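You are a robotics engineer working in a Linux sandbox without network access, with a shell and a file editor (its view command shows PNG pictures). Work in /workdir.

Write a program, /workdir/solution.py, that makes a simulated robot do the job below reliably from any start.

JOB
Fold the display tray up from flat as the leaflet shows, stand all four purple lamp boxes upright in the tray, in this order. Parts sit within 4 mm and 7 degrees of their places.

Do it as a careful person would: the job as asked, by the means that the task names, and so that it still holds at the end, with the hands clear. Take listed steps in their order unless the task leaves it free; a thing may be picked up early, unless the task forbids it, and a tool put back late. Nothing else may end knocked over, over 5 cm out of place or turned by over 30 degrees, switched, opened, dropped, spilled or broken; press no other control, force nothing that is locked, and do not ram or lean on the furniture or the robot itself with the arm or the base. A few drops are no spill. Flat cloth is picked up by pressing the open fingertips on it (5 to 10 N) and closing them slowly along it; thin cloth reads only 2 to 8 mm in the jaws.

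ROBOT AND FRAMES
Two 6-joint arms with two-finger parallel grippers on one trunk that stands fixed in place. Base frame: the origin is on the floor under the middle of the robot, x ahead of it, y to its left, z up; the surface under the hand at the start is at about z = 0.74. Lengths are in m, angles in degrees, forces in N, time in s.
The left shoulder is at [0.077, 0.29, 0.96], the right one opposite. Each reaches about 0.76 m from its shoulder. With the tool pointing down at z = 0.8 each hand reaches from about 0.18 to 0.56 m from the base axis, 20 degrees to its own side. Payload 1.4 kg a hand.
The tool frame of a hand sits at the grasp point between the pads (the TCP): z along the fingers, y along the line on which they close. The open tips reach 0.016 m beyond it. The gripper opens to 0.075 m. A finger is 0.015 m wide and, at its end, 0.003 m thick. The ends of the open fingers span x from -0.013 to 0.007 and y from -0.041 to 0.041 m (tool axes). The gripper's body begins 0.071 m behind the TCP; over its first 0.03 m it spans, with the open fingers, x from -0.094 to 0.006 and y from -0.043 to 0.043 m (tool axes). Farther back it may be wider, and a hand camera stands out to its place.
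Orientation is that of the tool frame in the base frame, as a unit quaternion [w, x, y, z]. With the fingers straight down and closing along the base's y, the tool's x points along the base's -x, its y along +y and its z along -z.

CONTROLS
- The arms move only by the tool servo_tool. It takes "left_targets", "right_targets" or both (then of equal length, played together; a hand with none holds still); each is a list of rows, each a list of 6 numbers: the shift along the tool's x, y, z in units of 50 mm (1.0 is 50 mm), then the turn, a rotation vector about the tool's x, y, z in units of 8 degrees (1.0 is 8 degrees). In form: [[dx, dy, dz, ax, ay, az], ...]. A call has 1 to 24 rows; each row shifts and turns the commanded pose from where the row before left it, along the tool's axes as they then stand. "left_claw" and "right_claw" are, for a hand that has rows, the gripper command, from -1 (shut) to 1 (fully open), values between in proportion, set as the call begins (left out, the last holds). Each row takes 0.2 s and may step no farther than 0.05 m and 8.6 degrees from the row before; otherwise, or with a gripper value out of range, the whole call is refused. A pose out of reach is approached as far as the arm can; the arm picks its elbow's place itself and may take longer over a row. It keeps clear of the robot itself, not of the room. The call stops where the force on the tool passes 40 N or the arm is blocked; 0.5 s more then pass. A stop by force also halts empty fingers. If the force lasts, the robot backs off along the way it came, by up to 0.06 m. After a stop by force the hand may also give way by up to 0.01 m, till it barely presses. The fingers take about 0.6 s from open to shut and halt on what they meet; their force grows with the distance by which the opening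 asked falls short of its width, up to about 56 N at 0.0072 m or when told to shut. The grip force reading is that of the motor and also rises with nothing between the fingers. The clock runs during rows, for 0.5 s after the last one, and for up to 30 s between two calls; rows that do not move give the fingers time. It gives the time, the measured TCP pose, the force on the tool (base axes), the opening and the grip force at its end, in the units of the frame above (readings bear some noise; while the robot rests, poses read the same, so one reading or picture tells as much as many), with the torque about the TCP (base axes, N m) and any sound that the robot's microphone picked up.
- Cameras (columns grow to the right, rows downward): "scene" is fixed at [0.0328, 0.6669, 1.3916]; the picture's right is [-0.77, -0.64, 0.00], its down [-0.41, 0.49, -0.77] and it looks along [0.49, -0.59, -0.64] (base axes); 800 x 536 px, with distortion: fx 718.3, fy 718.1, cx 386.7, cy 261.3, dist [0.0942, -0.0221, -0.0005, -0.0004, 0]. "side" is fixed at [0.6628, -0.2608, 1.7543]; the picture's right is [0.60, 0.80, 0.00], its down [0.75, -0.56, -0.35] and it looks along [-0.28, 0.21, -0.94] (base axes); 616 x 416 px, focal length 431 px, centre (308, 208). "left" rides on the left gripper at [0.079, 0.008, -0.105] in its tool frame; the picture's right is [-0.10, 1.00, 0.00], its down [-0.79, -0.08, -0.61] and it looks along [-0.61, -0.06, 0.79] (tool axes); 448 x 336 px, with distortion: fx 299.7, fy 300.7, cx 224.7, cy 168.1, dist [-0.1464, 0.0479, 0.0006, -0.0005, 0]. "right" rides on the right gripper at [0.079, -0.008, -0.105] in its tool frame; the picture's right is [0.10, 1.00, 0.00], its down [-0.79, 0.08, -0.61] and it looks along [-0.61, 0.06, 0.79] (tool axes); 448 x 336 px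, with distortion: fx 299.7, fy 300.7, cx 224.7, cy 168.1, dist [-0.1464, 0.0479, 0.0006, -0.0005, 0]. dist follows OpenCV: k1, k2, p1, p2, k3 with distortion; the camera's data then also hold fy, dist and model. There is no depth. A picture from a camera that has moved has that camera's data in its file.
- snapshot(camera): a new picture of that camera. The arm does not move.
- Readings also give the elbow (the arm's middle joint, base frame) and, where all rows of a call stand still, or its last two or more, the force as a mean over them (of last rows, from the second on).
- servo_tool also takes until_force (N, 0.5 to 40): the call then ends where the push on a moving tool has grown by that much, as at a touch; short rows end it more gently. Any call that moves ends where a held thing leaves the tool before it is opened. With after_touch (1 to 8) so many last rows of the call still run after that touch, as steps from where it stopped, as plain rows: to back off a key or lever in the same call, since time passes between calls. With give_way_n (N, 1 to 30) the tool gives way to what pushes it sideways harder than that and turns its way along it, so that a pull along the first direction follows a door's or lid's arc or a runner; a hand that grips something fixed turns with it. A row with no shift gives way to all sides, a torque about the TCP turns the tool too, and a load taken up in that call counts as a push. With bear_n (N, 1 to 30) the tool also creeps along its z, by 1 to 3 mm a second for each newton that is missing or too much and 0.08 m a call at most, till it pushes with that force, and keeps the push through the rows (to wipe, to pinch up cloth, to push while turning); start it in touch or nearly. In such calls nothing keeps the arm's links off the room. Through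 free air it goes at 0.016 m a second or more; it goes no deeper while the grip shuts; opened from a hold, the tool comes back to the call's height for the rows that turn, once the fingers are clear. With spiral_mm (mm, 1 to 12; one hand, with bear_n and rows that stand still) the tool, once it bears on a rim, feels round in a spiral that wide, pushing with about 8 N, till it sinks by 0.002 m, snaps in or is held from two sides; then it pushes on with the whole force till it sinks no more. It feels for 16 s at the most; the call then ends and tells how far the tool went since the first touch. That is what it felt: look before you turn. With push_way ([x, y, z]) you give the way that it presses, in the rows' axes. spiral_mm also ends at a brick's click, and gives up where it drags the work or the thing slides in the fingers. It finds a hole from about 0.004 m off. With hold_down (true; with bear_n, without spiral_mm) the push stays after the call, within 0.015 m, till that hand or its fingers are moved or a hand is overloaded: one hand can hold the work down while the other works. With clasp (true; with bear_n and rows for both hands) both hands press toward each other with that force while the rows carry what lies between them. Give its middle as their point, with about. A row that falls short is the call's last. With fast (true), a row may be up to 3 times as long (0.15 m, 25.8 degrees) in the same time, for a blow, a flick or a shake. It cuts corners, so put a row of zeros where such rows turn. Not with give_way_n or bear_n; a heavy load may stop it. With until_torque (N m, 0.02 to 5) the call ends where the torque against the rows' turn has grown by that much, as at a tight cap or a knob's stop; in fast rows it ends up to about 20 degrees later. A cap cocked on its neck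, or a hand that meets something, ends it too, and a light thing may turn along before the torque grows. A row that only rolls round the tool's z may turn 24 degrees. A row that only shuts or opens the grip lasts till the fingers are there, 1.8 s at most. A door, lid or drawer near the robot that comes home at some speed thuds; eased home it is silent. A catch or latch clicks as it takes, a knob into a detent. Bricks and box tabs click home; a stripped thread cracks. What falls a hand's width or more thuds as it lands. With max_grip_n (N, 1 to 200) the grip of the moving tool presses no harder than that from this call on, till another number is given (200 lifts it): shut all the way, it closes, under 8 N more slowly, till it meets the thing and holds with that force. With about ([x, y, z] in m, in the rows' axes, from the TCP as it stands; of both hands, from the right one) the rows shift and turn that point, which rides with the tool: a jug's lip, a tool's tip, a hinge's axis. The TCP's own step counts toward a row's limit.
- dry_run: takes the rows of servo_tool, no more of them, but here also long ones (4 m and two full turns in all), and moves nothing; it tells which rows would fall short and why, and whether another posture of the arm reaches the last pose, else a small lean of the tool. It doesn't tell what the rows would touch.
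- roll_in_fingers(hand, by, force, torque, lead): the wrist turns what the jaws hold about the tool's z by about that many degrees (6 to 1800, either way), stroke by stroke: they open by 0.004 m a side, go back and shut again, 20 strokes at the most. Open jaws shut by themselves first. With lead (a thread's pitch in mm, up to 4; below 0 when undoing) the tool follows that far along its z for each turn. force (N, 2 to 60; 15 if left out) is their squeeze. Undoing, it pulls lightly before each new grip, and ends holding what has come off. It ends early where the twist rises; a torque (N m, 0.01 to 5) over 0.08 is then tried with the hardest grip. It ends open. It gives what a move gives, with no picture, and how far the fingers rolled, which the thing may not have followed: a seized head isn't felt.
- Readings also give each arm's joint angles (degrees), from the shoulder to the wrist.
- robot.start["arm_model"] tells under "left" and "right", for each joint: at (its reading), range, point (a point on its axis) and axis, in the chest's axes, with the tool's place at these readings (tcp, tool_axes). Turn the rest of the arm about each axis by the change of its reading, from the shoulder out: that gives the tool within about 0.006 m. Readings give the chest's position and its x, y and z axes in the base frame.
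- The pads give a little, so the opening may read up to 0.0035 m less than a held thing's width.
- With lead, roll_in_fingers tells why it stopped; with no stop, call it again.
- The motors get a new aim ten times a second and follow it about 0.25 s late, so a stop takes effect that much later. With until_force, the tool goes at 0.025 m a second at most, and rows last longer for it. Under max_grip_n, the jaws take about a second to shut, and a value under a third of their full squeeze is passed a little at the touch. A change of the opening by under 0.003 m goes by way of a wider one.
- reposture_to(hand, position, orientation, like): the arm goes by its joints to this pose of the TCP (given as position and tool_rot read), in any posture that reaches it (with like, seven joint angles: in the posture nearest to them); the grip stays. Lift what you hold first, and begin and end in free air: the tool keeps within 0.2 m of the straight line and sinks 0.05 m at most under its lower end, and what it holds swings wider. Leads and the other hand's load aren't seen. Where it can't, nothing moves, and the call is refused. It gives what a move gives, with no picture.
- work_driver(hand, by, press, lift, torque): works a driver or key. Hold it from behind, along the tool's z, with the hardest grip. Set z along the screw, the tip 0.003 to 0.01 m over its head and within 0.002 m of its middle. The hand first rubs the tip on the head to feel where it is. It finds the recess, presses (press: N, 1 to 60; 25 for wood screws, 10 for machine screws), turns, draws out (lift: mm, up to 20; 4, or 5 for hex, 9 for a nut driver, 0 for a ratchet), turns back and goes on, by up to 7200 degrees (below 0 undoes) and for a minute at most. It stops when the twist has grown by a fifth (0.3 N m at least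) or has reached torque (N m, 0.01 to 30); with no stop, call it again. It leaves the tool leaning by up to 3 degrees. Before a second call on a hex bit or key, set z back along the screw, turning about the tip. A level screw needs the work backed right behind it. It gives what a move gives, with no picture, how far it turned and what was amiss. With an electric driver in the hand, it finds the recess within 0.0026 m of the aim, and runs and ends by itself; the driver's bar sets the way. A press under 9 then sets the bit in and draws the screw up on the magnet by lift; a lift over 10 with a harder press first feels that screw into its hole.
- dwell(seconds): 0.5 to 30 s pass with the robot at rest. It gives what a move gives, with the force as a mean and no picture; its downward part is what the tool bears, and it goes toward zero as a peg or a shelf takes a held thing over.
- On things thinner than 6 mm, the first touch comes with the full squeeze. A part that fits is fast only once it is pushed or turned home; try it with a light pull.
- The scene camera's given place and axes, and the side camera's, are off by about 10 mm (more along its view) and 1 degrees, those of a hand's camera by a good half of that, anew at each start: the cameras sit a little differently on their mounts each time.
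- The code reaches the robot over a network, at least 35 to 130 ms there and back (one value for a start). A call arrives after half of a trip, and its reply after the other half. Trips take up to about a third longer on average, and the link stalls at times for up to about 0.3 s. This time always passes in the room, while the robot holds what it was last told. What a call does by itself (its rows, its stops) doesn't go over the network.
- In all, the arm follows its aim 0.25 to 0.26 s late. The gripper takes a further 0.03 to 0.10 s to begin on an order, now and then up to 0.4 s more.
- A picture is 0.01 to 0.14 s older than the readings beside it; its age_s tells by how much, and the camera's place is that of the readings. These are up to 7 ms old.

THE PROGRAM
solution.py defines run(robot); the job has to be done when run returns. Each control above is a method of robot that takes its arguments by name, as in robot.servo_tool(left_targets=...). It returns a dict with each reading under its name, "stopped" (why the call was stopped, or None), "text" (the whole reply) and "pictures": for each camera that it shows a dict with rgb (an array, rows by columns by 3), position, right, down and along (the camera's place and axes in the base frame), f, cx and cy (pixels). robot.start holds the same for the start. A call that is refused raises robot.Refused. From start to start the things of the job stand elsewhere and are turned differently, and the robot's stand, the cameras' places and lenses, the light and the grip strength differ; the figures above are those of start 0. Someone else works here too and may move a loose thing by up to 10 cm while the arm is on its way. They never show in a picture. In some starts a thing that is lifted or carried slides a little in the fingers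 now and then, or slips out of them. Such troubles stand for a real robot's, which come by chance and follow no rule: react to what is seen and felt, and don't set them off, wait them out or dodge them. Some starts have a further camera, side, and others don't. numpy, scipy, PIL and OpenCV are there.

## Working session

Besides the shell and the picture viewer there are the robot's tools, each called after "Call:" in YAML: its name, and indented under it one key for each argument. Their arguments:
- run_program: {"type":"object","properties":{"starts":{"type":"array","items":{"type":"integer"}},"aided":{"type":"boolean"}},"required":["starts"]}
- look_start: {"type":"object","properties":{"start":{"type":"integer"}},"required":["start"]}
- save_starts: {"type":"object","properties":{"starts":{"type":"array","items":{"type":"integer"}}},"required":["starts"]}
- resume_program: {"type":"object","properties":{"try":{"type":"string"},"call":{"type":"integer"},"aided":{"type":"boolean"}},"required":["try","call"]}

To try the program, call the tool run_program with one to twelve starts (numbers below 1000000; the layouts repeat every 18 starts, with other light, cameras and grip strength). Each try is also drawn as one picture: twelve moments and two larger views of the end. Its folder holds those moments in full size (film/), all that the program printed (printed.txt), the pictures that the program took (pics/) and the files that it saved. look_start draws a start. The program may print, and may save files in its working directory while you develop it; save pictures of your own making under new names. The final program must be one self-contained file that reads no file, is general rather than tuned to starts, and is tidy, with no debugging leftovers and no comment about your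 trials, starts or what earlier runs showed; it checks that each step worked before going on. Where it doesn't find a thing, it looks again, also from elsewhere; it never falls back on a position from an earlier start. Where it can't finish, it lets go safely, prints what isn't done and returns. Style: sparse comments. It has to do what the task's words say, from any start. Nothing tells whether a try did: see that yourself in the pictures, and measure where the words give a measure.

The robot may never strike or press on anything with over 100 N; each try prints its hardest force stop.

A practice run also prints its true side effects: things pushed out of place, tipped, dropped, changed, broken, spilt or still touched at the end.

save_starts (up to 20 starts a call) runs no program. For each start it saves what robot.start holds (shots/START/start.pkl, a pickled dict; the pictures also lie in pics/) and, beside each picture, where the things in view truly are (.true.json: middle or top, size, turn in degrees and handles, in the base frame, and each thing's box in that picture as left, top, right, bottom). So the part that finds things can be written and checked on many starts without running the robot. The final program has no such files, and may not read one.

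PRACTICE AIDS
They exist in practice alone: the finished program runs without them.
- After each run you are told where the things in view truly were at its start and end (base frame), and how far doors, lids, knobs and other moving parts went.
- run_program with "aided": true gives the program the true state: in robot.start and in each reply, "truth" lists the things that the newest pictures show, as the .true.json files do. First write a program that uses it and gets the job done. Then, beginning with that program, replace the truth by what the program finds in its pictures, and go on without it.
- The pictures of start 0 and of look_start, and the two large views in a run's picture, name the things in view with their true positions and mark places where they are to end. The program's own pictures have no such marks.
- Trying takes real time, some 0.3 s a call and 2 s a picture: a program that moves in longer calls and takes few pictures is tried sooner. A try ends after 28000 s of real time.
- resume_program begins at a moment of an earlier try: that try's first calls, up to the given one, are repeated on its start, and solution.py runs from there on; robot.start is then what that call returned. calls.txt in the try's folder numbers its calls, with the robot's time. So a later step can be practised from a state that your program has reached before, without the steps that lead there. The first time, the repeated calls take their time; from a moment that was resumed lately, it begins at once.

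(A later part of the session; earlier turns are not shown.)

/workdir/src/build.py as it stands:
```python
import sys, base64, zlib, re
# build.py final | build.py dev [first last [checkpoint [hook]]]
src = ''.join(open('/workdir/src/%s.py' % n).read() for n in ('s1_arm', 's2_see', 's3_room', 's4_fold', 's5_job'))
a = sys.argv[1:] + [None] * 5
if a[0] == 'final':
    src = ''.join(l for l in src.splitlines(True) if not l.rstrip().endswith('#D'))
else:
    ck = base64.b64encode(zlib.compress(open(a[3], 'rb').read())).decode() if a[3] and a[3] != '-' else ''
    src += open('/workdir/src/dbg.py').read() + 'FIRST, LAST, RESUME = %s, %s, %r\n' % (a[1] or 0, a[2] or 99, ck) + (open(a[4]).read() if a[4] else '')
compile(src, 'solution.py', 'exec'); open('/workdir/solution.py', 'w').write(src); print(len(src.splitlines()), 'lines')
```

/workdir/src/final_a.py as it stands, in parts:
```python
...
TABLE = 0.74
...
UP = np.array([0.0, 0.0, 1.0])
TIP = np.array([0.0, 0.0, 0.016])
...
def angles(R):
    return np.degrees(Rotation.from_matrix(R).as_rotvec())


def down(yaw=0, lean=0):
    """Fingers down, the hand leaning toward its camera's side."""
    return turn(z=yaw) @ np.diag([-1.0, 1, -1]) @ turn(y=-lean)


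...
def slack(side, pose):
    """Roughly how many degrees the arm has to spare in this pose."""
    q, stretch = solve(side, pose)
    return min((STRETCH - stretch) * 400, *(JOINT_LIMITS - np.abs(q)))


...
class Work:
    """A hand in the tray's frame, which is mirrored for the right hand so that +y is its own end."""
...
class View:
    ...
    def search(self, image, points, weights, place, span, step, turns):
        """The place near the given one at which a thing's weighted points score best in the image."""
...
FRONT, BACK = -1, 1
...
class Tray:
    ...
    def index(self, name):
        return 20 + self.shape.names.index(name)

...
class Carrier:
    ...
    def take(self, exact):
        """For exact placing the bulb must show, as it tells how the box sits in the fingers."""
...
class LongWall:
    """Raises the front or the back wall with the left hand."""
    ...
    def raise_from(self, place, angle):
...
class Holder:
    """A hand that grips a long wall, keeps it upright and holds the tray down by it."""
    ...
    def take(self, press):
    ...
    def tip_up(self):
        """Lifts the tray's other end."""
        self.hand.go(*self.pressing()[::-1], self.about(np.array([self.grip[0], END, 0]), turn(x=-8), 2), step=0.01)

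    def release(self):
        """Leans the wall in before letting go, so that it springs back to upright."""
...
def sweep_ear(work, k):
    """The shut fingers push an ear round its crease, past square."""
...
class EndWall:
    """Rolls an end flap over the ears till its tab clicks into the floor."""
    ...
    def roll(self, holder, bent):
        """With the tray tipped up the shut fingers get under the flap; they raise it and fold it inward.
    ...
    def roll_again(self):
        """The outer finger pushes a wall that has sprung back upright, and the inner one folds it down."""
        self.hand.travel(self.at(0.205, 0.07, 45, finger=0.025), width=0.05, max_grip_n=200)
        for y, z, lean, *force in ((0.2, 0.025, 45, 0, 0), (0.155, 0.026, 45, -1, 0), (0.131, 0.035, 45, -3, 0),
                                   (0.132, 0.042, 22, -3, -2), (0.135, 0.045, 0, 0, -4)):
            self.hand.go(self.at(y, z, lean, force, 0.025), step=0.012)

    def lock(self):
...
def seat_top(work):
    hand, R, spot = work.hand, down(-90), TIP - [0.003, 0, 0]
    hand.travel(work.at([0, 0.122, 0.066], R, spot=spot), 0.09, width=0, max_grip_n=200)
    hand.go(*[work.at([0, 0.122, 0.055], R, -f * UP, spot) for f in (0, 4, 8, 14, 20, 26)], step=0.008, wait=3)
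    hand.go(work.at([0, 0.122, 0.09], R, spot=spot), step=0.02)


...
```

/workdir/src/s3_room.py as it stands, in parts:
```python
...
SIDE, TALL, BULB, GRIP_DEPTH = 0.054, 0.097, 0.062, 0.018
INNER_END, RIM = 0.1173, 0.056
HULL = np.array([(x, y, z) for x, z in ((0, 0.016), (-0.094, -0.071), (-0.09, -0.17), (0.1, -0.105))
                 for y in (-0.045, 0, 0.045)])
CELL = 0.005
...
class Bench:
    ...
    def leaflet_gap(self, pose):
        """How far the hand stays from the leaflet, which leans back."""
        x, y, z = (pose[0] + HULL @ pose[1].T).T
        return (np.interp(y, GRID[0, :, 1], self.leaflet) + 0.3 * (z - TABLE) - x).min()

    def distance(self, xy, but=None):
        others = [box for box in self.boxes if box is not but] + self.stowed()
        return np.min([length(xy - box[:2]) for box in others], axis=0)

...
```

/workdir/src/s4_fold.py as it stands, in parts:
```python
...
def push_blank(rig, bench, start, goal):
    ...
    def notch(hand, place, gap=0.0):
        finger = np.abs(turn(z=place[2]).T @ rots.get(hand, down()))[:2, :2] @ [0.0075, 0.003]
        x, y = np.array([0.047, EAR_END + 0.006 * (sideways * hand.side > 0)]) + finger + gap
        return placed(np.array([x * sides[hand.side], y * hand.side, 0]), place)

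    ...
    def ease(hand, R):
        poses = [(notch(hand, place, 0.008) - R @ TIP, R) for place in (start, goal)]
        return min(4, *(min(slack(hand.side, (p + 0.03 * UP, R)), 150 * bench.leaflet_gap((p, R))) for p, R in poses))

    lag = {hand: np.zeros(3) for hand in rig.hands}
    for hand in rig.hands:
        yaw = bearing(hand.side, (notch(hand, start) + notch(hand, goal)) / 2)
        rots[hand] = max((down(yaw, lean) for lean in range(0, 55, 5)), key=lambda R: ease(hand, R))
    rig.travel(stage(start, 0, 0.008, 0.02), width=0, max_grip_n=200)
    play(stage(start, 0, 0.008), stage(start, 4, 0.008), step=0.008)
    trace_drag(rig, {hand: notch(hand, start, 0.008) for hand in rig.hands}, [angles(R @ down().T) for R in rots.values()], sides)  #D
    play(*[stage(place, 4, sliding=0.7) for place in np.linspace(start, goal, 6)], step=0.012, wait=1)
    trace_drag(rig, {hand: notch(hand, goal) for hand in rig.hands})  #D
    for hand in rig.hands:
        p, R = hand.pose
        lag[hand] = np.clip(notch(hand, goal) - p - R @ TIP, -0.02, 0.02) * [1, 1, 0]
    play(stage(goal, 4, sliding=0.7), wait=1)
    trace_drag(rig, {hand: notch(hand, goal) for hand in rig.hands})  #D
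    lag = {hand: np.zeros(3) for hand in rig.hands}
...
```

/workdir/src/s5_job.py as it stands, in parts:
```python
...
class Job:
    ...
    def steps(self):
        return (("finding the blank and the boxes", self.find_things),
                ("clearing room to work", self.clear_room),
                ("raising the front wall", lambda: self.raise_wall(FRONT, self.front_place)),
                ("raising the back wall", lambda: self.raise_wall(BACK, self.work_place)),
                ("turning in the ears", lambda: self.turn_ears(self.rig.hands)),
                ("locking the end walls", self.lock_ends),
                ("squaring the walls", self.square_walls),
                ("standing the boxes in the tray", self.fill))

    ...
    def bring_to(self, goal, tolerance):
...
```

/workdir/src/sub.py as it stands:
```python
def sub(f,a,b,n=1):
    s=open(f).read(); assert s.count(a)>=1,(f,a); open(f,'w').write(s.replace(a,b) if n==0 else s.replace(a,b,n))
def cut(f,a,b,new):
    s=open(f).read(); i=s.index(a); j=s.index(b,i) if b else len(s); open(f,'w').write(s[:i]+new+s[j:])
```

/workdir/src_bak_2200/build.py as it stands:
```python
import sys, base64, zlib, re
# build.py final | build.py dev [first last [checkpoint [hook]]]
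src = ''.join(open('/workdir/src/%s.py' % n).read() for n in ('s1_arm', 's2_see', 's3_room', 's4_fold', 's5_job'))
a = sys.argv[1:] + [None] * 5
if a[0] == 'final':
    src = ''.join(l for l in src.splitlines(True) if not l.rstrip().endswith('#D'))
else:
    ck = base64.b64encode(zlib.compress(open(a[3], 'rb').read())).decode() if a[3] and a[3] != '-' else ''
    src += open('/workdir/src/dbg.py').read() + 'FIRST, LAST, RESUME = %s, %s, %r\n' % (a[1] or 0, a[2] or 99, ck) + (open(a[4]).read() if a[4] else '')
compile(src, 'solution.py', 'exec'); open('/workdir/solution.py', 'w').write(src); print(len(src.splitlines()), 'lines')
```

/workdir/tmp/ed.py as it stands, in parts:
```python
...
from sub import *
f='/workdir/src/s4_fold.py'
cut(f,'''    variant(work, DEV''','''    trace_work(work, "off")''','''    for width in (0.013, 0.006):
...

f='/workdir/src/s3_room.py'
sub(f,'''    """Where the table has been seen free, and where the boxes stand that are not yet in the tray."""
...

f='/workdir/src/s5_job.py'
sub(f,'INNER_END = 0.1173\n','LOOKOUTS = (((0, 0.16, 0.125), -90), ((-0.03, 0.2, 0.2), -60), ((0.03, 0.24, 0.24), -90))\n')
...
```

View /workdir/runs/063_start105/film.png

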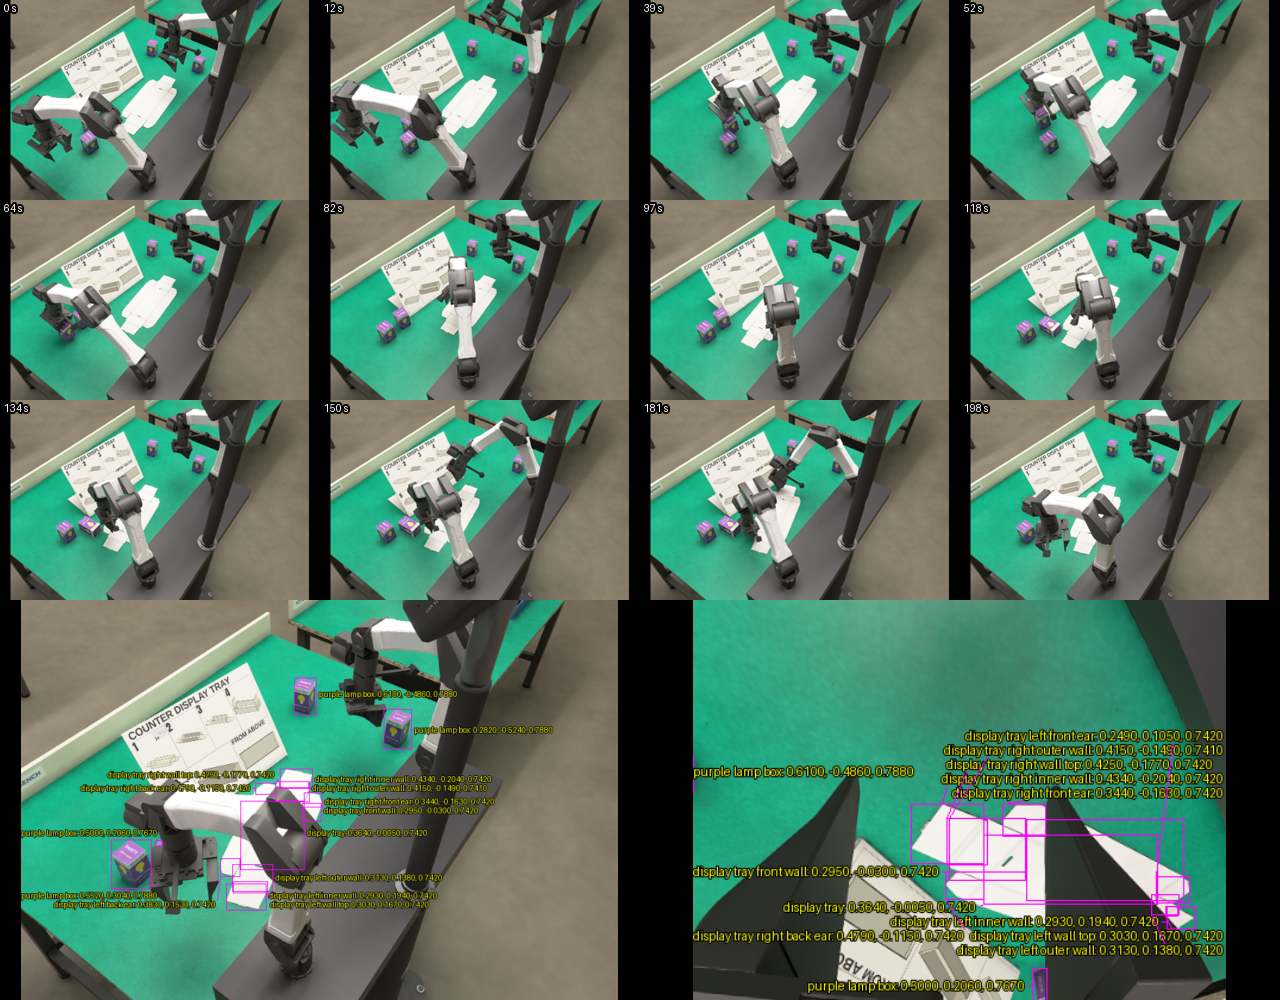

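```bash
cd /workdir/runs/063_start105 && cut -c1-110 calls.txt | sed -n '18,75p'; ls pics | grep png | tr '\n' ' '
```

```text
18 32.9 s servo_tool
19 36.8 s servo_tool
20 37.0 s snapshot
21 39.4 s servo_tool
22 39.5 s snapshot
23 41.5 s servo_tool
24 43.7 s servo_tool
25 43.9 s snapshot
26 47.0 s servo_tool
27 47.8 s servo_tool
28 49.1 s servo_tool
29 50.6 s servo_tool
30 52.2 s servo_tool
31 52.3 s snapshot
32 54.6 s servo_tool
33 54.8 s snapshot
34 56.8 s servo_tool
35 57.0 s snapshot
36 58.9 s servo_tool
37 61.1 s servo_tool
38 61.2 s snapshot
39 64.3 s servo_tool
40 65.2 s servo_tool
41 66.5 s servo_tool
42 68.0 s servo_tool
43 69.6 s servo_tool
44 69.8 s snapshot
45 72.7 s servo_tool
46 75.7 s servo_tool
47 75.9 s snapshot
48 78.8 s servo_tool
49 82.1 s servo_tool
50 82.2 s snapshot
51 85.3 s servo_tool
52 86.7 s servo_tool
53 91.2 s servo_tool
54 92.2 s servo_tool
55 94.5 s servo_tool
56 97.0 s servo_tool
57 99.2 s servo_tool
58 99.4 s snapshot
59 103.0 s servo_tool
60 104.8 s servo_tool
61 108.3 s servo_tool
62 109.3 s servo_tool
63 111.9 s servo_tool
64 114.9 s servo_tool
65 118.0 s servo_tool
66 118.2 s snapshot
67 121.7 s servo_tool
68 123.5 s servo_tool
69 127.0 s servo_tool
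70 128.1 s servo_tool
71 130.1 s servo_tool
72 133.2 s servo_tool
73 134.1 s reposture_to
74 137.1 s servo_tool
75 138.1 s reposture_to
000_left.png 000_right.png 000_scene.png 000_side.png 004_left.png 006_right.png 008_left.png 009_right.png 012_left.png 013_right.png 015_left.png 016_right.png 019_left.png 020_right.png 024_left.png 027_left.png 030_left.png 038_left.png 040_left.png 042_left.png 046_left.png 054_left.png 058_right.png 062_left.png 072_left.png 083_left.png 095_left.png 105_left.png 115_left.png 124_left.png 
```

```bash
cd /workdir/src && python3 build.py dev 0 3
```

```text
1599 lines
```

Call:
run_program:
  starts: [105]
  aided: true

```text
start 105: the program ran to its end; ended at 242 s after 126 calls; force stops 0; side effects: none; picture: runs/064_start105/film.png
truly, at the start (base frame, m): display tray middle [0.363, -0.128, 0.741], turned -84.0 degrees; purple lamp box middle [0.495, 0.204, 0.788], turned 86.0 degrees; purple lamp box middle [0.42, 0.282, 0.788], turned 172.0 degrees; purple lamp box middle [0.61, -0.486, 0.788], turned -166.0 degrees; purple lamp box middle [0.282, -0.524, 0.788], turned 2.0 degrees; display tray right front ear middle [0.306, -0.277, 0.741], turned to 0.0 degrees (shut 90.0, open 0.0); display tray right outer wall middle [0.378, -0.28, 0.741], turned to 0.0 degrees (shut 90.0, open 0.0); display tray right wall top middle [0.381, -0.31, 0.741], turned to -0.0 degrees (shut 90.0, open 0.0); display tray right inner wall middle [0.384, -0.339, 0.741], turned to -0.0 degrees (shut 90.0, open 0.0); display tray front wall middle [0.29, -0.135, 0.741], turned to -0.0 degrees (shut 90.0, open 0.0); display tray right back ear middle [0.448, -0.263, 0.741], turned to 0.0 degrees (shut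 90.0, open 0.0); display tray back wall middle [0.436, -0.121, 0.741], turned to -0.0 degrees (shut 90.0, open 0.0); display tray left front ear middle [0.278, 0.006, 0.741], turned to 0.0 degrees (shut 90.0, open 0.0); display tray left outer wall middle [0.348, 0.024, 0.741], turned to 0.0 degrees (shut 90.0, open 0.0); display tray left back ear middle [0.42, 0.02, 0.741], turned to 0.0 degrees (shut 90.0, open 0.0); display tray left wall top middle [0.345, 0.053, 0.741], turned to -0.0 degrees (shut 90.0, open 0.0)
truly, at the end (base frame, m): display tray middle [0.377, -0.005, 0.741], turned -71.0 degrees; purple lamp box middle [0.484, 0.214, 0.767], turned 76.0 degrees; purple lamp box middle [0.552, 0.304, 0.788], turned -180.0 degrees; purple lamp box middle [0.61, -0.486, 0.788], turned -166.0 degrees; purple lamp box middle [0.282, -0.524, 0.788], turned 2.0 degrees; display tray left inner wall middle [0.307, 0.195, 0.742], turned to -0.0 degrees (shut 90.0, open 0.0); display tray left wall top middle [0.317, 0.167, 0.742], turned to 0.0 degrees (shut 90.0, open 0.0); display tray right front ear middle [0.378, -0.155, 0.766], turned to -1.0 degrees (shut 90.0, open 0.0); display tray left front ear middle [0.284, 0.113, 0.766], turned to -1.0 degrees (shut 90.0, open 0.0); display tray left outer wall middle [0.326, 0.139, 0.742], turned to 0.3 degrees (shut 90.0, open 0.0); display tray right inner wall middle [0.447, -0.204, 0.742], turned to 0.1 degrees (shut 90.0, open 0.0); display tray left back ear middle [0.397, 0.153, 0.742], turned to 0.4 degrees (shut 90.0, open 0.0); display tray right wall top middle [0.437, -0.177, 0.742], turned to -0.1 degrees (shut 90.0, open 0.0); display tray right outer wall middle [0.428, -0.149, 0.742], turned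 to 0.0 degrees (shut 90.0, open 0.0); display tray right back ear middle [0.492, -0.115, 0.742], turned to 0.3 degrees (shut 90.0, open 0.0); display tray front wall middle [0.331, -0.021, 0.768], turned to 85.3 degrees (shut 90.0, open 0.0)
truly, parts that move: display tray right front ear turns from 90 (shut) to 0 (open) degrees: 0 at the start, -13.4 to 0.1 on the way, -1 at the end; display tray right outer wall turns from 90 (shut) to 0 (open) degrees: 0 at the start, 0 to 0.2 on the way, 0 at the end; display tray right wall top turns from 90 (shut) to 0 (open) degrees: -0 at the start, -0.1 to 0.1 on the way, -0.1 at the end; display tray right inner wall turns from 90 (shut) to 0 (open) degrees: -0 at the start, -0 to 0.1 on the way, 0.1 at the end; display tray front wall turns from 90 (shut) to 0 (open) degrees: -0 at the start, -0 to 142.9 on the way, 85.3 at the end; display tray right back ear turns from 90 (shut) to 0 (open) degrees: 0 at the start, 0 to 0.3 on the way, 0.3 at the end; display tray back wall turns from 90 (shut) to 0 (open) degrees: -0 at the start, -0 to 1.5 on the way, 1.1 at the end; display tray left front ear turns from 90 (shut) to 0 (open) degrees: 0 at the start, -13.4 to 0.1 on the way, -1 at the end
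```

```bash
cd /workdir/src && grep -v -E "box score|mount|discover| down | reach | face " ../runs/064_start105/log.txt | tail -n +6 | cut -c1-210 | head -40
```

```text
17/20 fit l sur 2 hits 111 sh 0.96  [0.363 -0.129 5.6] |  T[0.363, -0.128, 6, 0]
17/20 fit l sur 6 hits 43 sh 0.91  [0.361 -0.126 6.2] |  T[0.363, -0.128, 6, 0]
17/20 edge 0.15000000000000005 0.5250000000000004 [ 0.36  0.   20.  ] [0.36 0.   0.  ]
17/20 ===== clearing room to work |  T[0.363, -0.128, 6, 0] [-0.3 -0.6  0.4  0.6  0.4 -0.4 -0.2 -0.  -0.1] [ 0.5 -0.1 -0.2 -0.1  0.7 -1.5 -0.1 -0.5  0. ]
20/36 plan left yaw -3 lean 25 (array([0.55, 0.2 ]), np.float64(-11.53462065364461))
25/43 took [244.194 118.093] [ 0.493  0.203 -3.   ] 0.0527 err [-2.4 -1.1] yaw 1 z 0.789 tilt 0
31/52 parked 1.00 [  0.551   0.201 -11.535] err [-2.5 -0.4] yaw 0 z 0.788 tilt 0
33/54 plan left yaw -8 lean 12 (array([0.55 , 0.305]), np.float64(0.5846305207052753))
38/60 took [243.282 108.652] [ 0.416  0.283 82.5  ] 0.0528 err [-3.5  0.8] yaw 0 z 0.788 tilt 0
44/70 parked 1.00 [0.549 0.303 0.585] err [-3.2 -0.5] yaw 1 z 0.788 tilt 0
47/76 fit r sur 3 hits 180 sh 0.99  [0.362 -0.125 6.3] |  T[0.363, -0.128, 6, 0]
50/82 fit l sur 17 hits 150 sh 0.92  [0.360 -0.125 6.1] |  T[0.363, -0.128, 6, 0]
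50/82 ===== raising the front wall |  T[0.363, -0.128, 6, 0] [ 0.3  0.3 -0.3  0.9  0.9  0.  -0.1 -0.  -0.2] [ 0.7 -0.2 -0.1 -0.   0.4 -1.  -0.1 -0.4 -0.1]
52/87 drag [array([-0., -1.,  1.]), array([ 1.,  1., -0.])] [array([  0.   ,   0.   , -44.678]), array([ 0.   ,  0.   , 12.179])] {1: -1, -1: -1} |  T[0.363, -0.128, 6, 0]
53/91 drag [array([ 8., -9.,  0.]), array([ -6., -11.,   1.])] |  T[0.394, -0.024, 8, 0]
54/92 drag [array([1., 2., 0.]), array([-2., -0.,  1.])] |  T[0.396, -0.013, 8, 0]
58/99 fit l sur 12 hits 241 sh 1.00  [0.399 -0.010 8.5] |  T[0.396, -0.013, 8, 0]
60/104 drag [array([ 2., -1., 13.]), array([1., 0., 3.])] [array([  0.  ,   0.  , -20.35]), array([  5.064, -29.712,  18.898])] {1: 1, -1: 1} |  T[0.396, -0.013, 8, 0]
61/108 drag [array([9., 0., 2.]), array([4., 4., 4.])] |  T[0.389, 0.01, 10, 0]
62/109 drag [array([ 1., -1.,  3.]), array([4., 4., 4.])] |  T[0.388, 0.009, 10, 0]
66/117 fit l sur 2 hits 249 sh 0.99  [0.389 0.011 10.5] |  T[0.388, 0.009, 10, 0]
68/123 drag [array([-1., -8.,  1.]), array([2., 2., 3.])] [array([  0.   ,   0.   , -19.911]), array([  5.258, -29.689,  19.623])] {1: 1, -1: 1} |  T[0.388, 0.009, 10, 0]
69/125 drag [array([11., -2.,  2.]), array([13., -7.,  4.])] |  T[0.37, 0.003, 20, 0]
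70/126 drag [array([-0., -1.,  2.]), array([2., 1., 4.])] |  T[0.36, 0.003, 20, 0]
74/135 fit l sur 0 hits 148 sh 0.98  [0.362 0.005 20.7] |  T[0.36, 0.003, 20, 0]
77/140 land l [-69.7  91.6   1.9] F [ -1   2 -22] w 74.7 lean -1.6 |  T[0.36, 0.003, 20, 0]
80/148 sq l [-68.3  92.    1.8] F [  1   1 -21] w 69.1 cmd -1.1 lean -1.4 |  T[0.359, 0.003, 20, 0]
81/149 rock l [-69.   91.9   2.8] F [  0  -1 -24] w 69.1 10 [3] | fw=4 T[0.359, 0.003, 20, 0]
82/150 rock l [-68.3  92.3   4.8] F [  2  -1 -25] w 68.7 15 [3, 7] | fw=8 T[0.359, 0.003, 20, 0]
83/152 rock l [-67.9  93.1  11.6] F [  3  -1 -25] w 61.0 21 [7, 13, 19] | fw=23 T[0.359, 0.003, 20, 0]
84/153 rock l [-66.7  94.4  14. ] F [  2  -2 -21] w 47.0 21 [26, 32] | fw=11 T[0.36, 0.003, 20, 0]
85/156 rocked l [-52.   92.4   2.6] F [ -1   0 -18] w 0.6 | fw=11 T[0.359, 0.002, 20, 4]
90/162 choices []
90/162 fit l sur 3 hits 159 sh 0.98 fw=12 [0.362 0.005 20.2] | fw=10 T[0.359, 0.002, 20, 0]
92/166 land l [-74.4  90.3   4.6] F [ -1   0 -10] w 71.8 | fw=10 T[0.359, 0.002, 20, 0]
93/172 close l [-75.4  84.1  14.1] F [  4  -5 -20] w 23.4 | fw=23 T[0.371, -0.001, 20, 0]
94/175 held l [-50.3  85.6  42.1] F [ -2  -5 -18] w 11.9 lean 33.8 | fw=77 T[0.372, -0.001, 20, 0]
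96/178   EXTRA left hand out of reach, approached as far as the arm can row 1 (row 1: the arm can't take that pose from this posture; short by 0.0 m and 3.0 degrees)
100/183 choices []
100/183 fit l sur 4 hits 177 sh 0.99 fw=59 [0.365 -0.006 15.7] | fw=57 T[0.363, -0.009, 15, 0]
```

```bash
cd /workdir/src && cat > t9.py <<'E'
import numpy as np, itertools, types, sys
exec(open('/workdir/src/final_a.py').read())
pts=[(x,y,z) for x in np.linspace(-.094,.006,6) for y in (-.043,0,.043) for z in (-.071,-.101)]
pts+=[(x,y,z) for x,z in ((-.013,.016),(.007,.016),(-.03,-.03),(.007,-.03)) for y in (-.045,.045)]
pts+=[(.079+a,b,-.105+c) for a in (-.02,.02) for b in (-.025,.025) for c in (-.02,.01)]
P=np.array(pts)
class FR:
    clicks=0; last={'left_gripper_force':9,'right_gripper_force':9}
    def dwell(s,t): pass
    def play(s,ways,**a):
        for h,w in ways.items(): h.go(*w)
rec={}
class FH(Hand):
    def __init__(s,side,w): s.side,s.name,s.rig,s.w,s.P=side,'left' if side>0 else 'right',FR(),w,(np.array([.3,.3*side,1.]),down())
    pose=property(lambda s:s.P); width=property(lambda s:s.w)
    def at(s,point,R,force=(0,0,0),spot=TIP): return point-R@spot,R
    def go(s,*way,**a):
        for g in way: s.P=g; rec.setdefault(tag,[]).append(g[0]+P@g[1].T)
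    def travel(s,g,*a,**k): s.go(g)
pl=np.array([0.,0,0])
for k in (FRONT,BACK):
    for ang,w in ((0,.06),(20,.002),(20,.01),(70,.002)):
        tag='wall%d'%k; LongWall(FH(1,w),k).raise_from(pl,ang)
    tag='hold%d'%k; h=Holder(Work(FH(1,.002),pl),k); h.take(True); h.tip_up(); h.release()
    tag='ear%d'%k; sweep_ear(Work(FH(1,0),pl),k)
h=Holder(Work(FH(-1,.002),pl),BACK); h.tip_up=lambda:0; h.pressing=lambda:[]
tag='end'; e=EndWall(Work(FH(1,.009),pl)); e.roll(h,False); e.roll(h,True); e.roll_again(); e.lock(); seat_top(e.work)
for t,v in rec.items():
    v=np.vstack(v); v=v[v[:,2]<TABLE+.102]
    print(t,'x',v[:,0].min().round(3),v[:,0].max().round(3),'y',v[:,1].min().round(3),v[:,1].max().round(3),'y at xmax',v[v[:,0].argmax(),1].round(3),'z',(v[v[:,0].argmax(),2]-TABLE).round(3))
E
python3 t9.py; python3 - <<'E'
import glob,re,numpy as np
R=[]
for f in sorted(glob.glob('/workdir/runs/05[68]_*/log.txt')+glob.glob('/workdir/runs/06[12]_*/log.txt')):
    s=open(f).read(); e=re.search(r'edge \S+ \S+ \[(.*?)\] \[(.*?)\]',s); w=float(e.group(2).split()[0])
    part=s[s.index('===== raising the back'):]
    T=np.array([[float(x) for x in m.split(',')[:3]] for m in re.findall(r'T\[(.*?)\]',part)][8:])
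    R.append((T[:,0].max()-w,T[:,0].min()-w,np.abs(T[:,1]).max(),T[:,2].max(),T[:,2].min()))
R=np.array(R); print(len(R)); print(np.percentile(R,[0,10,50,90,100],axis=0).round(3))
E
```

```text
wall-1 x -0.12 0.115 y 0.004 0.239 y at xmax 0.054 z 0.06
hold-1 x -0.1 0.022 y 0.023 0.178 y at xmax 0.033 z 0.098
ear-1 x -0.121 0.026 y 0.103 0.323 y at xmax 0.119 z 0.028
wall1 x -0.093 0.119 y 0.004 0.212 y at xmax 0.065 z 0.063
hold1 x -0.022 0.1 y 0.023 0.178 y at xmax 0.023 z 0.022
ear1 x -0.026 0.121 y 0.103 0.323 y at xmax 0.148 z 0.028
end x -0.104 0.089 y 0.065 0.377 y at xmax 0.322 z 0.076Traceback (most recent call last):
  File "<stdin>", line 5, in <module>
ValueError: substring not found
```

```bash
cd /workdir/src && python3 - <<'E'
import glob,re,numpy as np
R=[]
for f in sorted(glob.glob('/workdir/runs/05[68]_*/log.txt')+glob.glob('/workdir/runs/06[12]_*/log.txt')):
    s=open(f).read()
    if '===== turning in' not in s: continue
    e=re.search(r'edge \S+ \S+ \[(.*?)\] \[(.*?)\]',s); w=float(e.group(2).split()[0])
    part=s[s.index('===== turning in'):]
    T=np.array([[float(x) for x in m.split(',')[:3]] for m in re.findall(r'T\[(.*?)\]',part)])
    R.append((T[:,0].max()-w,T[:,0].min()-w,np.abs(T[:,1]).max(),T[:,2].max(),T[:,2].min()))
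R=np.array(R); print(len(R)); print(np.percentile(R,[0,10,50,90,100],axis=0).round(3))
E
```

```text
36
[[-2.3e-02 -3.6e-02  3.0e-03 -1.0e+00 -3.0e+00]
 [-1.1e-02 -2.4e-02  4.0e-03  1.0e+00 -1.0e+00]
 [ 7.0e-03 -1.0e-03  1.0e-02  3.0e+00  1.5e+00]
 [ 2.1e-02  1.5e-02  1.6e-02  7.0e+00  4.5e+00]
 [ 3.0e-02  2.5e-02  2.2e-02  1.0e+01  8.0e+00]]
```

```bash
cd /workdir/src && python3 - <<'E'
from sub import sub
sub('s3_room.py','''HULL = np.array([(x, y, z) for x, z in ((0, 0.016), (-0.094, -0.071), (-0.09, -0.17), (0.1, -0.105))
                 for y in (-0.045, 0, 0.045)])''','''HULL = np.array([(x, y, z) for y in (-0.045, 0, 0.045)
                 for x, z in ((0, 0.016), (-0.045, -0.071), (-0.094, -0.071), (-0.09, -0.17), (0.1, -0.105))])''')
sub('s3_room.py','''    def distance(self, xy, but=None):''','''    def gap(self, pose):
        """How far the hand stays from the leaflet and from all boxes."""
        points = pose[0] + HULL @ pose[1].T
        from_boxes = np.maximum(self.distance(points[:, :2]) - 0.038, points[:, 2] - TABLE - TALL)
        return min(self.leaflet_gap(pose), from_boxes.min())

    def distance(self, xy, but=None):''')
sub('s4_fold.py','''        poses = [(notch(hand, place, 0.008) - R @ TIP, R) for place in (start, goal)]
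        return min(4, *(min(slack(hand.side, (p + 0.03 * UP, R)), 150 * bench.leaflet_gap((p, R))) for p, R in poses))
''','''        points = [notch(hand, place, 0.008) - R @ TIP for place in np.linspace(start, goal, 4)]
        return min(4, *(min(slack(hand.side, (p + 0.03 * UP, R)), 150 * bench.gap((p, R))) for p in points))
''')
sub('s5_job.py','''                ("turning in the ears",''','''                ("setting the tray straight", lambda: self.bring_to(self.work_place, 0.018)),
                ("turning in the ears",''')
sub('s4_fold.py','''[angles(R @ down().T) for R in rots.values()], sides)  #D''','''[(int(np.degrees(np.arccos(-R[2, 2])).round()), round(ease(h, R), 1)) for h, R in rots.items()], sides)  #D''')
E
python3 - <<'E'
import glob,re,collections
c=collections.Counter(); d=collections.Counter()
for f in sorted(glob.glob('/workdir/runs/05[68]_*/log.txt')+glob.glob('/workdir/runs/06[12]_*/log.txt')):
    L=open(f).read().splitlines(); n=0; m=0
    for l in L:
        if ' drag [' in l and '{1:' in l: n+=1; m=max(m,n)
        if ' land ' in l: n=0
    c[m]+=1
print('most pushes in a row', sorted(c.items()))
E
python3 build.py dev 0 5
```

```text
most pushes in a row [(0, 1), (1, 29), (2, 7)]
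1606 lines
```

Call:
run_program:
  starts: [105,44,43]
  aided: true

```text
start 105: the program ran to its end; ended at 187 s after 113 calls; force stops 0; side effects: none; picture: runs/065_start105/film.png
truly, at the start (base frame, m): display tray middle [0.363, -0.128, 0.741], turned -84.0 degrees; purple lamp box middle [0.495, 0.204, 0.788], turned 86.0 degrees; purple lamp box middle [0.42, 0.282, 0.788], turned 172.0 degrees; purple lamp box middle [0.61, -0.486, 0.788], turned -166.0 degrees; purple lamp box middle [0.282, -0.524, 0.788], turned 2.0 degrees; display tray right front ear middle [0.306, -0.277, 0.741], turned to 0.0 degrees (shut 90.0, open 0.0); display tray right outer wall middle [0.378, -0.28, 0.741], turned to 0.0 degrees (shut 90.0, open 0.0); display tray right wall top middle [0.381, -0.31, 0.741], turned to -0.0 degrees (shut 90.0, open 0.0); display tray right inner wall middle [0.384, -0.339, 0.741], turned to -0.0 degrees (shut 90.0, open 0.0); display tray front wall middle [0.29, -0.135, 0.741], turned to -0.0 degrees (shut 90.0, open 0.0); display tray right back ear middle [0.448, -0.263, 0.741], turned to 0.0 degrees (shut 90.0, open 0.0); display tray back wall middle [0.436, -0.121, 0.741], turned to -0.0 degrees (shut 90.0, open 0.0); display tray left front ear middle [0.278, 0.006, 0.741], turned to 0.0 degrees (shut 90.0, open 0.0); display tray left outer wall middle [0.348, 0.024, 0.741], turned to 0.0 degrees (shut 90.0, open 0.0); display tray left back ear middle [0.42, 0.02, 0.741], turned to 0.0 degrees (shut 90.0, open 0.0); display tray left wall top middle [0.345, 0.053, 0.741], turned to -0.0 degrees (shut 90.0, open 0.0)
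truly, at the end (base frame, m): display tray middle [0.355, -0.001, 0.742], turned -72.0 degrees; purple lamp box middle [0.552, 0.204, 0.788], turned 78.0 degrees; purple lamp box middle [0.552, 0.304, 0.788], turned 180.0 degrees; purple lamp box middle [0.61, -0.486, 0.788], turned -166.0 degrees; purple lamp box middle [0.282, -0.524, 0.788], turned 2.0 degrees; display tray left inner wall middle [0.288, 0.2, 0.742], turned to 0.1 degrees (shut 90.0, open 0.0); display tray left wall top middle [0.297, 0.172, 0.742], turned to 0.5 degrees (shut 90.0, open 0.0); display tray right front ear middle [0.332, -0.159, 0.742], turned to 0.1 degrees (shut 90.0, open 0.0); display tray left outer wall middle [0.307, 0.144, 0.742], turned to -0.0 degrees (shut 90.0, open 0.0); display tray right inner wall middle [0.422, -0.201, 0.742], turned to 0.1 degrees (shut 90.0, open 0.0); display tray left back ear middle [0.378, 0.157, 0.742], turned to 0.2 degrees (shut 90.0, open 0.0); display tray right wall top middle [0.413, -0.174, 0.742], turned to -0.0 degrees (shut 90.0, open 0.0); display tray left front ear middle [0.242, 0.111, 0.742], turned to 0.0 degrees (shut 90.0, open 0.0); display tray right outer wall middle [0.403, -0.146, 0.742], turned to 0.0 degrees (shut 90.0, open 0.0); display tray right back ear middle [0.468, -0.113, 0.742], turned to 0.3 degrees (shut 90.0, open 0.0); display tray front wall middle [0.285, -0.024, 0.742], turned to 0.1 degrees (shut 90.0, open 0.0)
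truly, parts that move: display tray right front ear turns from 90 (shut) to 0 (open) degrees: 0 at the start, 0 to 0.1 on the way, 0.1 at the end; display tray right outer wall turns from 90 (shut) to 0 (open) degrees: 0 at the start, 0 to 0 on the way, 0 at the end; display tray right wall top turns from 90 (shut) to 0 (open) degrees: -0 at the start, -0 to 0.2 on the way, -0 at the end; display tray right inner wall turns from 90 (shut) to 0 (open) degrees: -0 at the start, -0 to 0.1 on the way, 0.1 at the end; display tray front wall turns from 90 (shut) to 0 (open) degrees: -0 at the start, -0 to 0.1 on the way, 0.1 at the end; display tray right back ear turns from 90 (shut) to 0 (open) degrees: 0 at the start, 0 to 0.3 on the way, 0.3 at the end; display tray back wall turns from 90 (shut) to 0 (open) degrees: -0 at the start, -0 to -0 on the way, 0 at the end; display tray left front ear turns from 90 (shut) to 0 (open) degrees: 0 at the start, 0 to 0 on the way, 0 at the end
Stopped while raising the front wall: the tray won't slide to where the hands can work on it. Not done: raising the front wall, raising the back wall, setting the tray straight.

start 44: the program ran to its end; ended at 335 s after 176 calls; force stops 0; side effects: none; picture: runs/065_start44/film.png
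truly, at the start (base frame, m): display tray middle [0.517, 0.008, 0.741], turned -126.0 degrees; purple lamp box middle [0.613, 0.399, 0.788], turned 17.0 degrees; purple lamp box middle [0.413, 0.233, 0.788], turned 7.0 degrees; purple lamp box middle [0.452, -0.329, 0.788], turned 126.0 degrees; purple lamp box middle [0.577, -0.255, 0.788], turned -71.0 degrees; display tray right inner wall middle [0.393, -0.163, 0.741], turned to -0.0 degrees (shut 90.0, open 0.0); display tray right wall top middle [0.41, -0.14, 0.741], turned to -0.0 degrees (shut 90.0, open 0.0); display tray right back ear middle [0.492, -0.149, 0.741], turned to 0.0 degrees (shut 90.0, open 0.0)
truly, at the end (base frame, m): display tray middle [0.407, 0.018, 0.741], turned -84.0 degrees; purple lamp box middle [0.613, 0.399, 0.788], turned 17.0 degrees; purple lamp box middle [0.371, 0.51, 0.788], turned 33.0 degrees; purple lamp box middle [0.465, -0.487, 0.788], turned 155.0 degrees; purple lamp box middle [0.587, -0.313, 0.788], turned -91.0 degrees; display tray left inner wall middle [0.383, 0.228, 0.742], turned to -0.0 degrees (shut 90.0, open 0.0); display tray right inner wall middle [0.431, -0.192, 0.742], turned to 0.0 degrees (shut 90.0, open 0.0); display tray right front ear middle [0.367, -0.13, 0.765], turned to -5.3 degrees (shut 90.0, open 0.0); display tray left front ear middle [0.335, 0.153, 0.765], turned to -5.3 degrees (shut 90.0, open 0.0); display tray left wall top middle [0.386, 0.199, 0.742], turned to 0.0 degrees (shut 90.0, open 0.0); display tray right wall top middle [0.427, -0.164, 0.742], turned to 0.2 degrees (shut 90.0, open 0.0); display tray left outer wall middle [0.389, 0.169, 0.742], turned to 0.1 degrees (shut 90.0, open 0.0); display tray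 right outer wall middle [0.424, -0.134, 0.742], turned to 0.0 degrees (shut 90.0, open 0.0); display tray left back ear middle [0.441, 0.165, 0.766], turned to -1.3 degrees (shut 90.0, open 0.0); display tray right back ear middle [0.473, -0.118, 0.766], turned to -1.3 degrees (shut 90.0, open 0.0); display tray front wall middle [0.352, 0.011, 0.767], turned to 72.4 degrees (shut 90.0, open 0.0)
truly, parts that move: display tray right inner wall turns from 90 (shut) to 0 (open) degrees: -0 at the start, -0 to -0 on the way, 0 at the end; display tray right wall top turns from 90 (shut) to 0 (open) degrees: -0 at the start, -0 to 0.3 on the way, 0.2 at the end; display tray right back ear turns from 90 (shut) to 0 (open) degrees: 0 at the start, -2.5 to 0.2 on the way, -1.3 at the end; display tray right front ear turns from 90 (shut) to 0 (open) degrees: 0 at the start, -16.5 to 0.2 on the way, -5.3 at the end; display tray right outer wall turns from 90 (shut) to 0 (open) degrees: 0 at the start, -0.2 to 0.2 on the way, 0 at the end; display tray front wall turns from 90 (shut) to 0 (open) degrees: -0 at the start, -0 to 143.9 on the way, 72.4 at the end; display tray left front ear turns from 90 (shut) to 0 (open) degrees: 0 at the start, -16.5 to 0.3 on the way, -5.3 at the end; display tray left outer wall turns from 90 (shut) to 0 (open) degrees: 0 at the start, 0 to 1 on the way, 0.1 at the end

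start 43: the program ran to its end; ended at 345 s after 189 calls; force stops 0; side effects: none; picture: runs/065_start43/film.png
truly, at the start (base frame, m): display tray middle [0.512, -0.013, 0.741], turned -90.0 degrees; purple lamp box middle [0.375, 0.126, 0.788], turned -124.0 degrees; purple lamp box middle [0.58, 0.284, 0.788], turned 42.0 degrees; purple lamp box middle [0.618, -0.292, 0.788], turned 79.0 degrees; purple lamp box middle [0.596, -0.474, 0.788], turned -127.0 degrees; display tray left front ear middle [0.44, 0.13, 0.741], turned to 0.0 degrees (shut 90.0, open 0.0); display tray right front ear middle [0.44, -0.155, 0.741], turned to 0.0 degrees (shut 90.0, open 0.0); display tray front wall middle [0.439, -0.013, 0.741], turned to -0.0 degrees (shut 90.0, open 0.0); display tray right inner wall middle [0.511, -0.224, 0.741], turned to -0.0 degrees (shut 90.0, open 0.0); display tray right wall top middle [0.511, -0.195, 0.741], turned to -0.0 degrees (shut 90.0, open 0.0); display tray right outer wall middle [0.511, -0.165, 0.741], turned to 0.0 degrees (shut 90.0, open 0.0); display tray left outer wall middle [0.512, 0.14, 0.741], turned to 0.0 degrees (shut 90.0, open 0.0); display tray left wall top middle [0.512, 0.169, 0.741], turned to -0.0 degrees (shut 90.0, open 0.0); display tray left inner wall middle [0.512, 0.198, 0.741], turned to -0.0 degrees (shut 90.0, open 0.0); display tray right back ear middle [0.583, -0.155, 0.741], turned to 0.0 degrees (shut 90.0, open 0.0); display tray left back ear middle [0.583, 0.129, 0.741], turned to 0.0 degrees (shut 90.0, open 0.0)
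truly, at the end (base frame, m): display tray middle [0.404, -0.011, 0.741], turned -91.0 degrees; purple lamp box middle [0.387, 0.493, 0.788], turned -149.0 degrees; purple lamp box middle [0.588, 0.34, 0.788], turned 4.0 degrees; purple lamp box middle [0.568, -0.349, 0.788], turned 85.0 degrees; purple lamp box middle [0.596, -0.474, 0.788], turned -127.0 degrees; display tray left inner wall middle [0.41, 0.201, 0.742], turned to -0.0 degrees (shut 90.0, open 0.0); display tray right inner wall middle [0.399, -0.222, 0.742], turned to 0.0 degrees (shut 90.0, open 0.0); display tray left front ear middle [0.359, 0.133, 0.766], turned to -1.0 degrees (shut 90.0, open 0.0); display tray right front ear middle [0.352, -0.152, 0.766], turned to -1.0 degrees (shut 90.0, open 0.0); display tray left wall top middle [0.409, 0.172, 0.742], turned to 0.0 degrees (shut 90.0, open 0.0); display tray right wall top middle [0.4, -0.193, 0.742], turned to 0.0 degrees (shut 90.0, open 0.0); display tray left outer wall middle [0.408, 0.142, 0.742], turned to 0.2 degrees (shut 90.0, open 0.0); display tray right outer wall middle [0.4, -0.163, 0.742], turned to 0.1 degrees (shut 90.0, open 0.0); display tray left back ear middle [0.459, 0.13, 0.766], turned to -0.7 degrees (shut 90.0, open 0.0); display tray right back ear middle [0.452, -0.154, 0.766], turned to -0.7 degrees (shut 90.0, open 0.0); display tray front wall middle [0.356, -0.009, 0.768], turned to 85.3 degrees (shut 90.0, open 0.0)
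truly, parts that move: display tray left front ear turns from 90 (shut) to 0 (open) degrees: 0 at the start, -13.3 to 0.1 on the way, -1 at the end; display tray right front ear turns from 90 (shut) to 0 (open) degrees: 0 at the start, -13.3 to 0.1 on the way, -1 at the end; display tray front wall turns from 90 (shut) to 0 (open) degrees: -0 at the start, -0 to 142.9 on the way, 85.3 at the end; display tray right inner wall turns from 90 (shut) to 0 (open) degrees: -0 at the start, -0 to 0.1 on the way, 0 at the end; display tray right wall top turns from 90 (shut) to 0 (open) degrees: -0 at the start, -0 to 0.1 on the way, 0 at the end; display tray right outer wall turns from 90 (shut) to 0 (open) degrees: 0 at the start, 0 to 0.3 on the way, 0.1 at the end; display tray left outer wall turns from 90 (shut) to 0 (open) degrees: 0 at the start, 0 to 1.6 on the way, 0.2 at the end; display tray left wall top turns from 90 (shut) to 0 (open) degrees: -0 at the start, -0.1 to 0.1 on the way, 0 at the end
```

```bash
cd /workdir/src && for s in 105 44 43; do echo "# $s"; grep -E " drag .*\{" ../runs/065_start$s/log.txt | sed -E 's/array|np.float64//g' | cut -c1-150; sed -n '/setting the tray/,$p' ../runs/065_start$s/log.txt | cut -c1-125; done
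```

```text
# 105
52/87 drag [([ 1., -1.,  1.]), ([ 1.,  1., -0.])] [(0, 4), (0, 4)] {1: -1, -1: -1} |  T[0.363, -0.128, 6, 0]
60/105 drag [([-1.,  1.,  1.]), ([ 1., -0.,  4.])] [(35, 4), (30, (3.6))] {1: 1, -1: 1} |  T[0.398, -0.012, 7, 0]
70/123 drag [([ 1., -1.,  1.]), ([1., 0., 1.])] [(0, 4), (0, 4)] {1: -1, -1: -1} |  T[0.34, 0.001, 22, 0]
80/138 drag [([ 1., -1.,  0.]), ([2., 1., 1.])] [(0, 4), (0, 4)] {1: -1, -1: -1} |  T[0.341, 0.002, 23, 0]
90/153 drag [([ 2., -0.,  0.]), ([ 1., -0.,  1.])] [(0, 4), (0, 4)] {1: -1, -1: -1} |  T[0.343, 0.004, 22, 0]
100/168 drag [([ 1., -1.,  0.]), ([1., 1., 1.])] [(0, 4), (0, 4)] {1: -1, -1: -1} |  T[0.344, 0.004, 21, 0]
# 44
66/112 drag [([-2., -0.,  3.]), ([ 3., -0.,  0.])] [(45, 4), (0, 4)] {1: 1, -1: -1} |  T[0.517, 0.008, -36, 0]
171/327 ===== setting the tray straight | bw=81 fw=72 lfe=-5 rfe=-5 T[0.407, 0.018, 6, 0] [-2.2 -0.3 -0.5 -3.8 -2.8  1.5 -0.3
171/327 ===== end | bw=81 fw=72 lfe=-5 rfe=-5 T[0.407, 0.018, 6, 0] [-2.2 -0.3 -0.5 -3.8 -2.8  1.5 -0.3 -0.5 -0. ] [-3.3  0.2
# 43
66/112 drag [([ 1., -2.,  1.]), ([-1., -2.,  2.])] [(10, 4), (15, 4)] {1: 1, -1: 1} |  T[0.512, -0.013, 0, 0]
174/324 ===== setting the tray straight | bw=80 fw=80 T[0.415, -0.015, 4, 0] [ 0.4  0.3  0.1  3.7  2.7 -0.6 -0.  -0.4 -0.1] [
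176/326 fit l sur 0 hits 195 sh 0.95 fw=81 bw=80 [0.408 -0.003 5.8] | bw=80 fw=80 T[0.415, -0.015, 4, 0]
178/329 hold l [-47.7  33.4  18.8] F [ 3 -2 -1] w 2.1 | bw=80 fw=88 T[0.416, -0.015, 4, 1]
182/335 released l [-49.6  65.5 112.9] F [0 0 2] w 44.7 | bw=80 fw=85 T[0.404, -0.011, -1, 0]
184/337 fit l sur 0 hits 196 sh 0.96 fw=86 bw=80 [0.397 0.001 0.2] | bw=80 fw=85 T[0.404, -0.011, -1, 0]
184/337 ===== end | bw=80 fw=85 T[0.404, -0.011, -1, 0] [ 0.4  0.2  0.   3.6  2.9 -0.6 -0.  -0.4 -0.1] [ 1.3  0.1 -0.7 -0.1  
```

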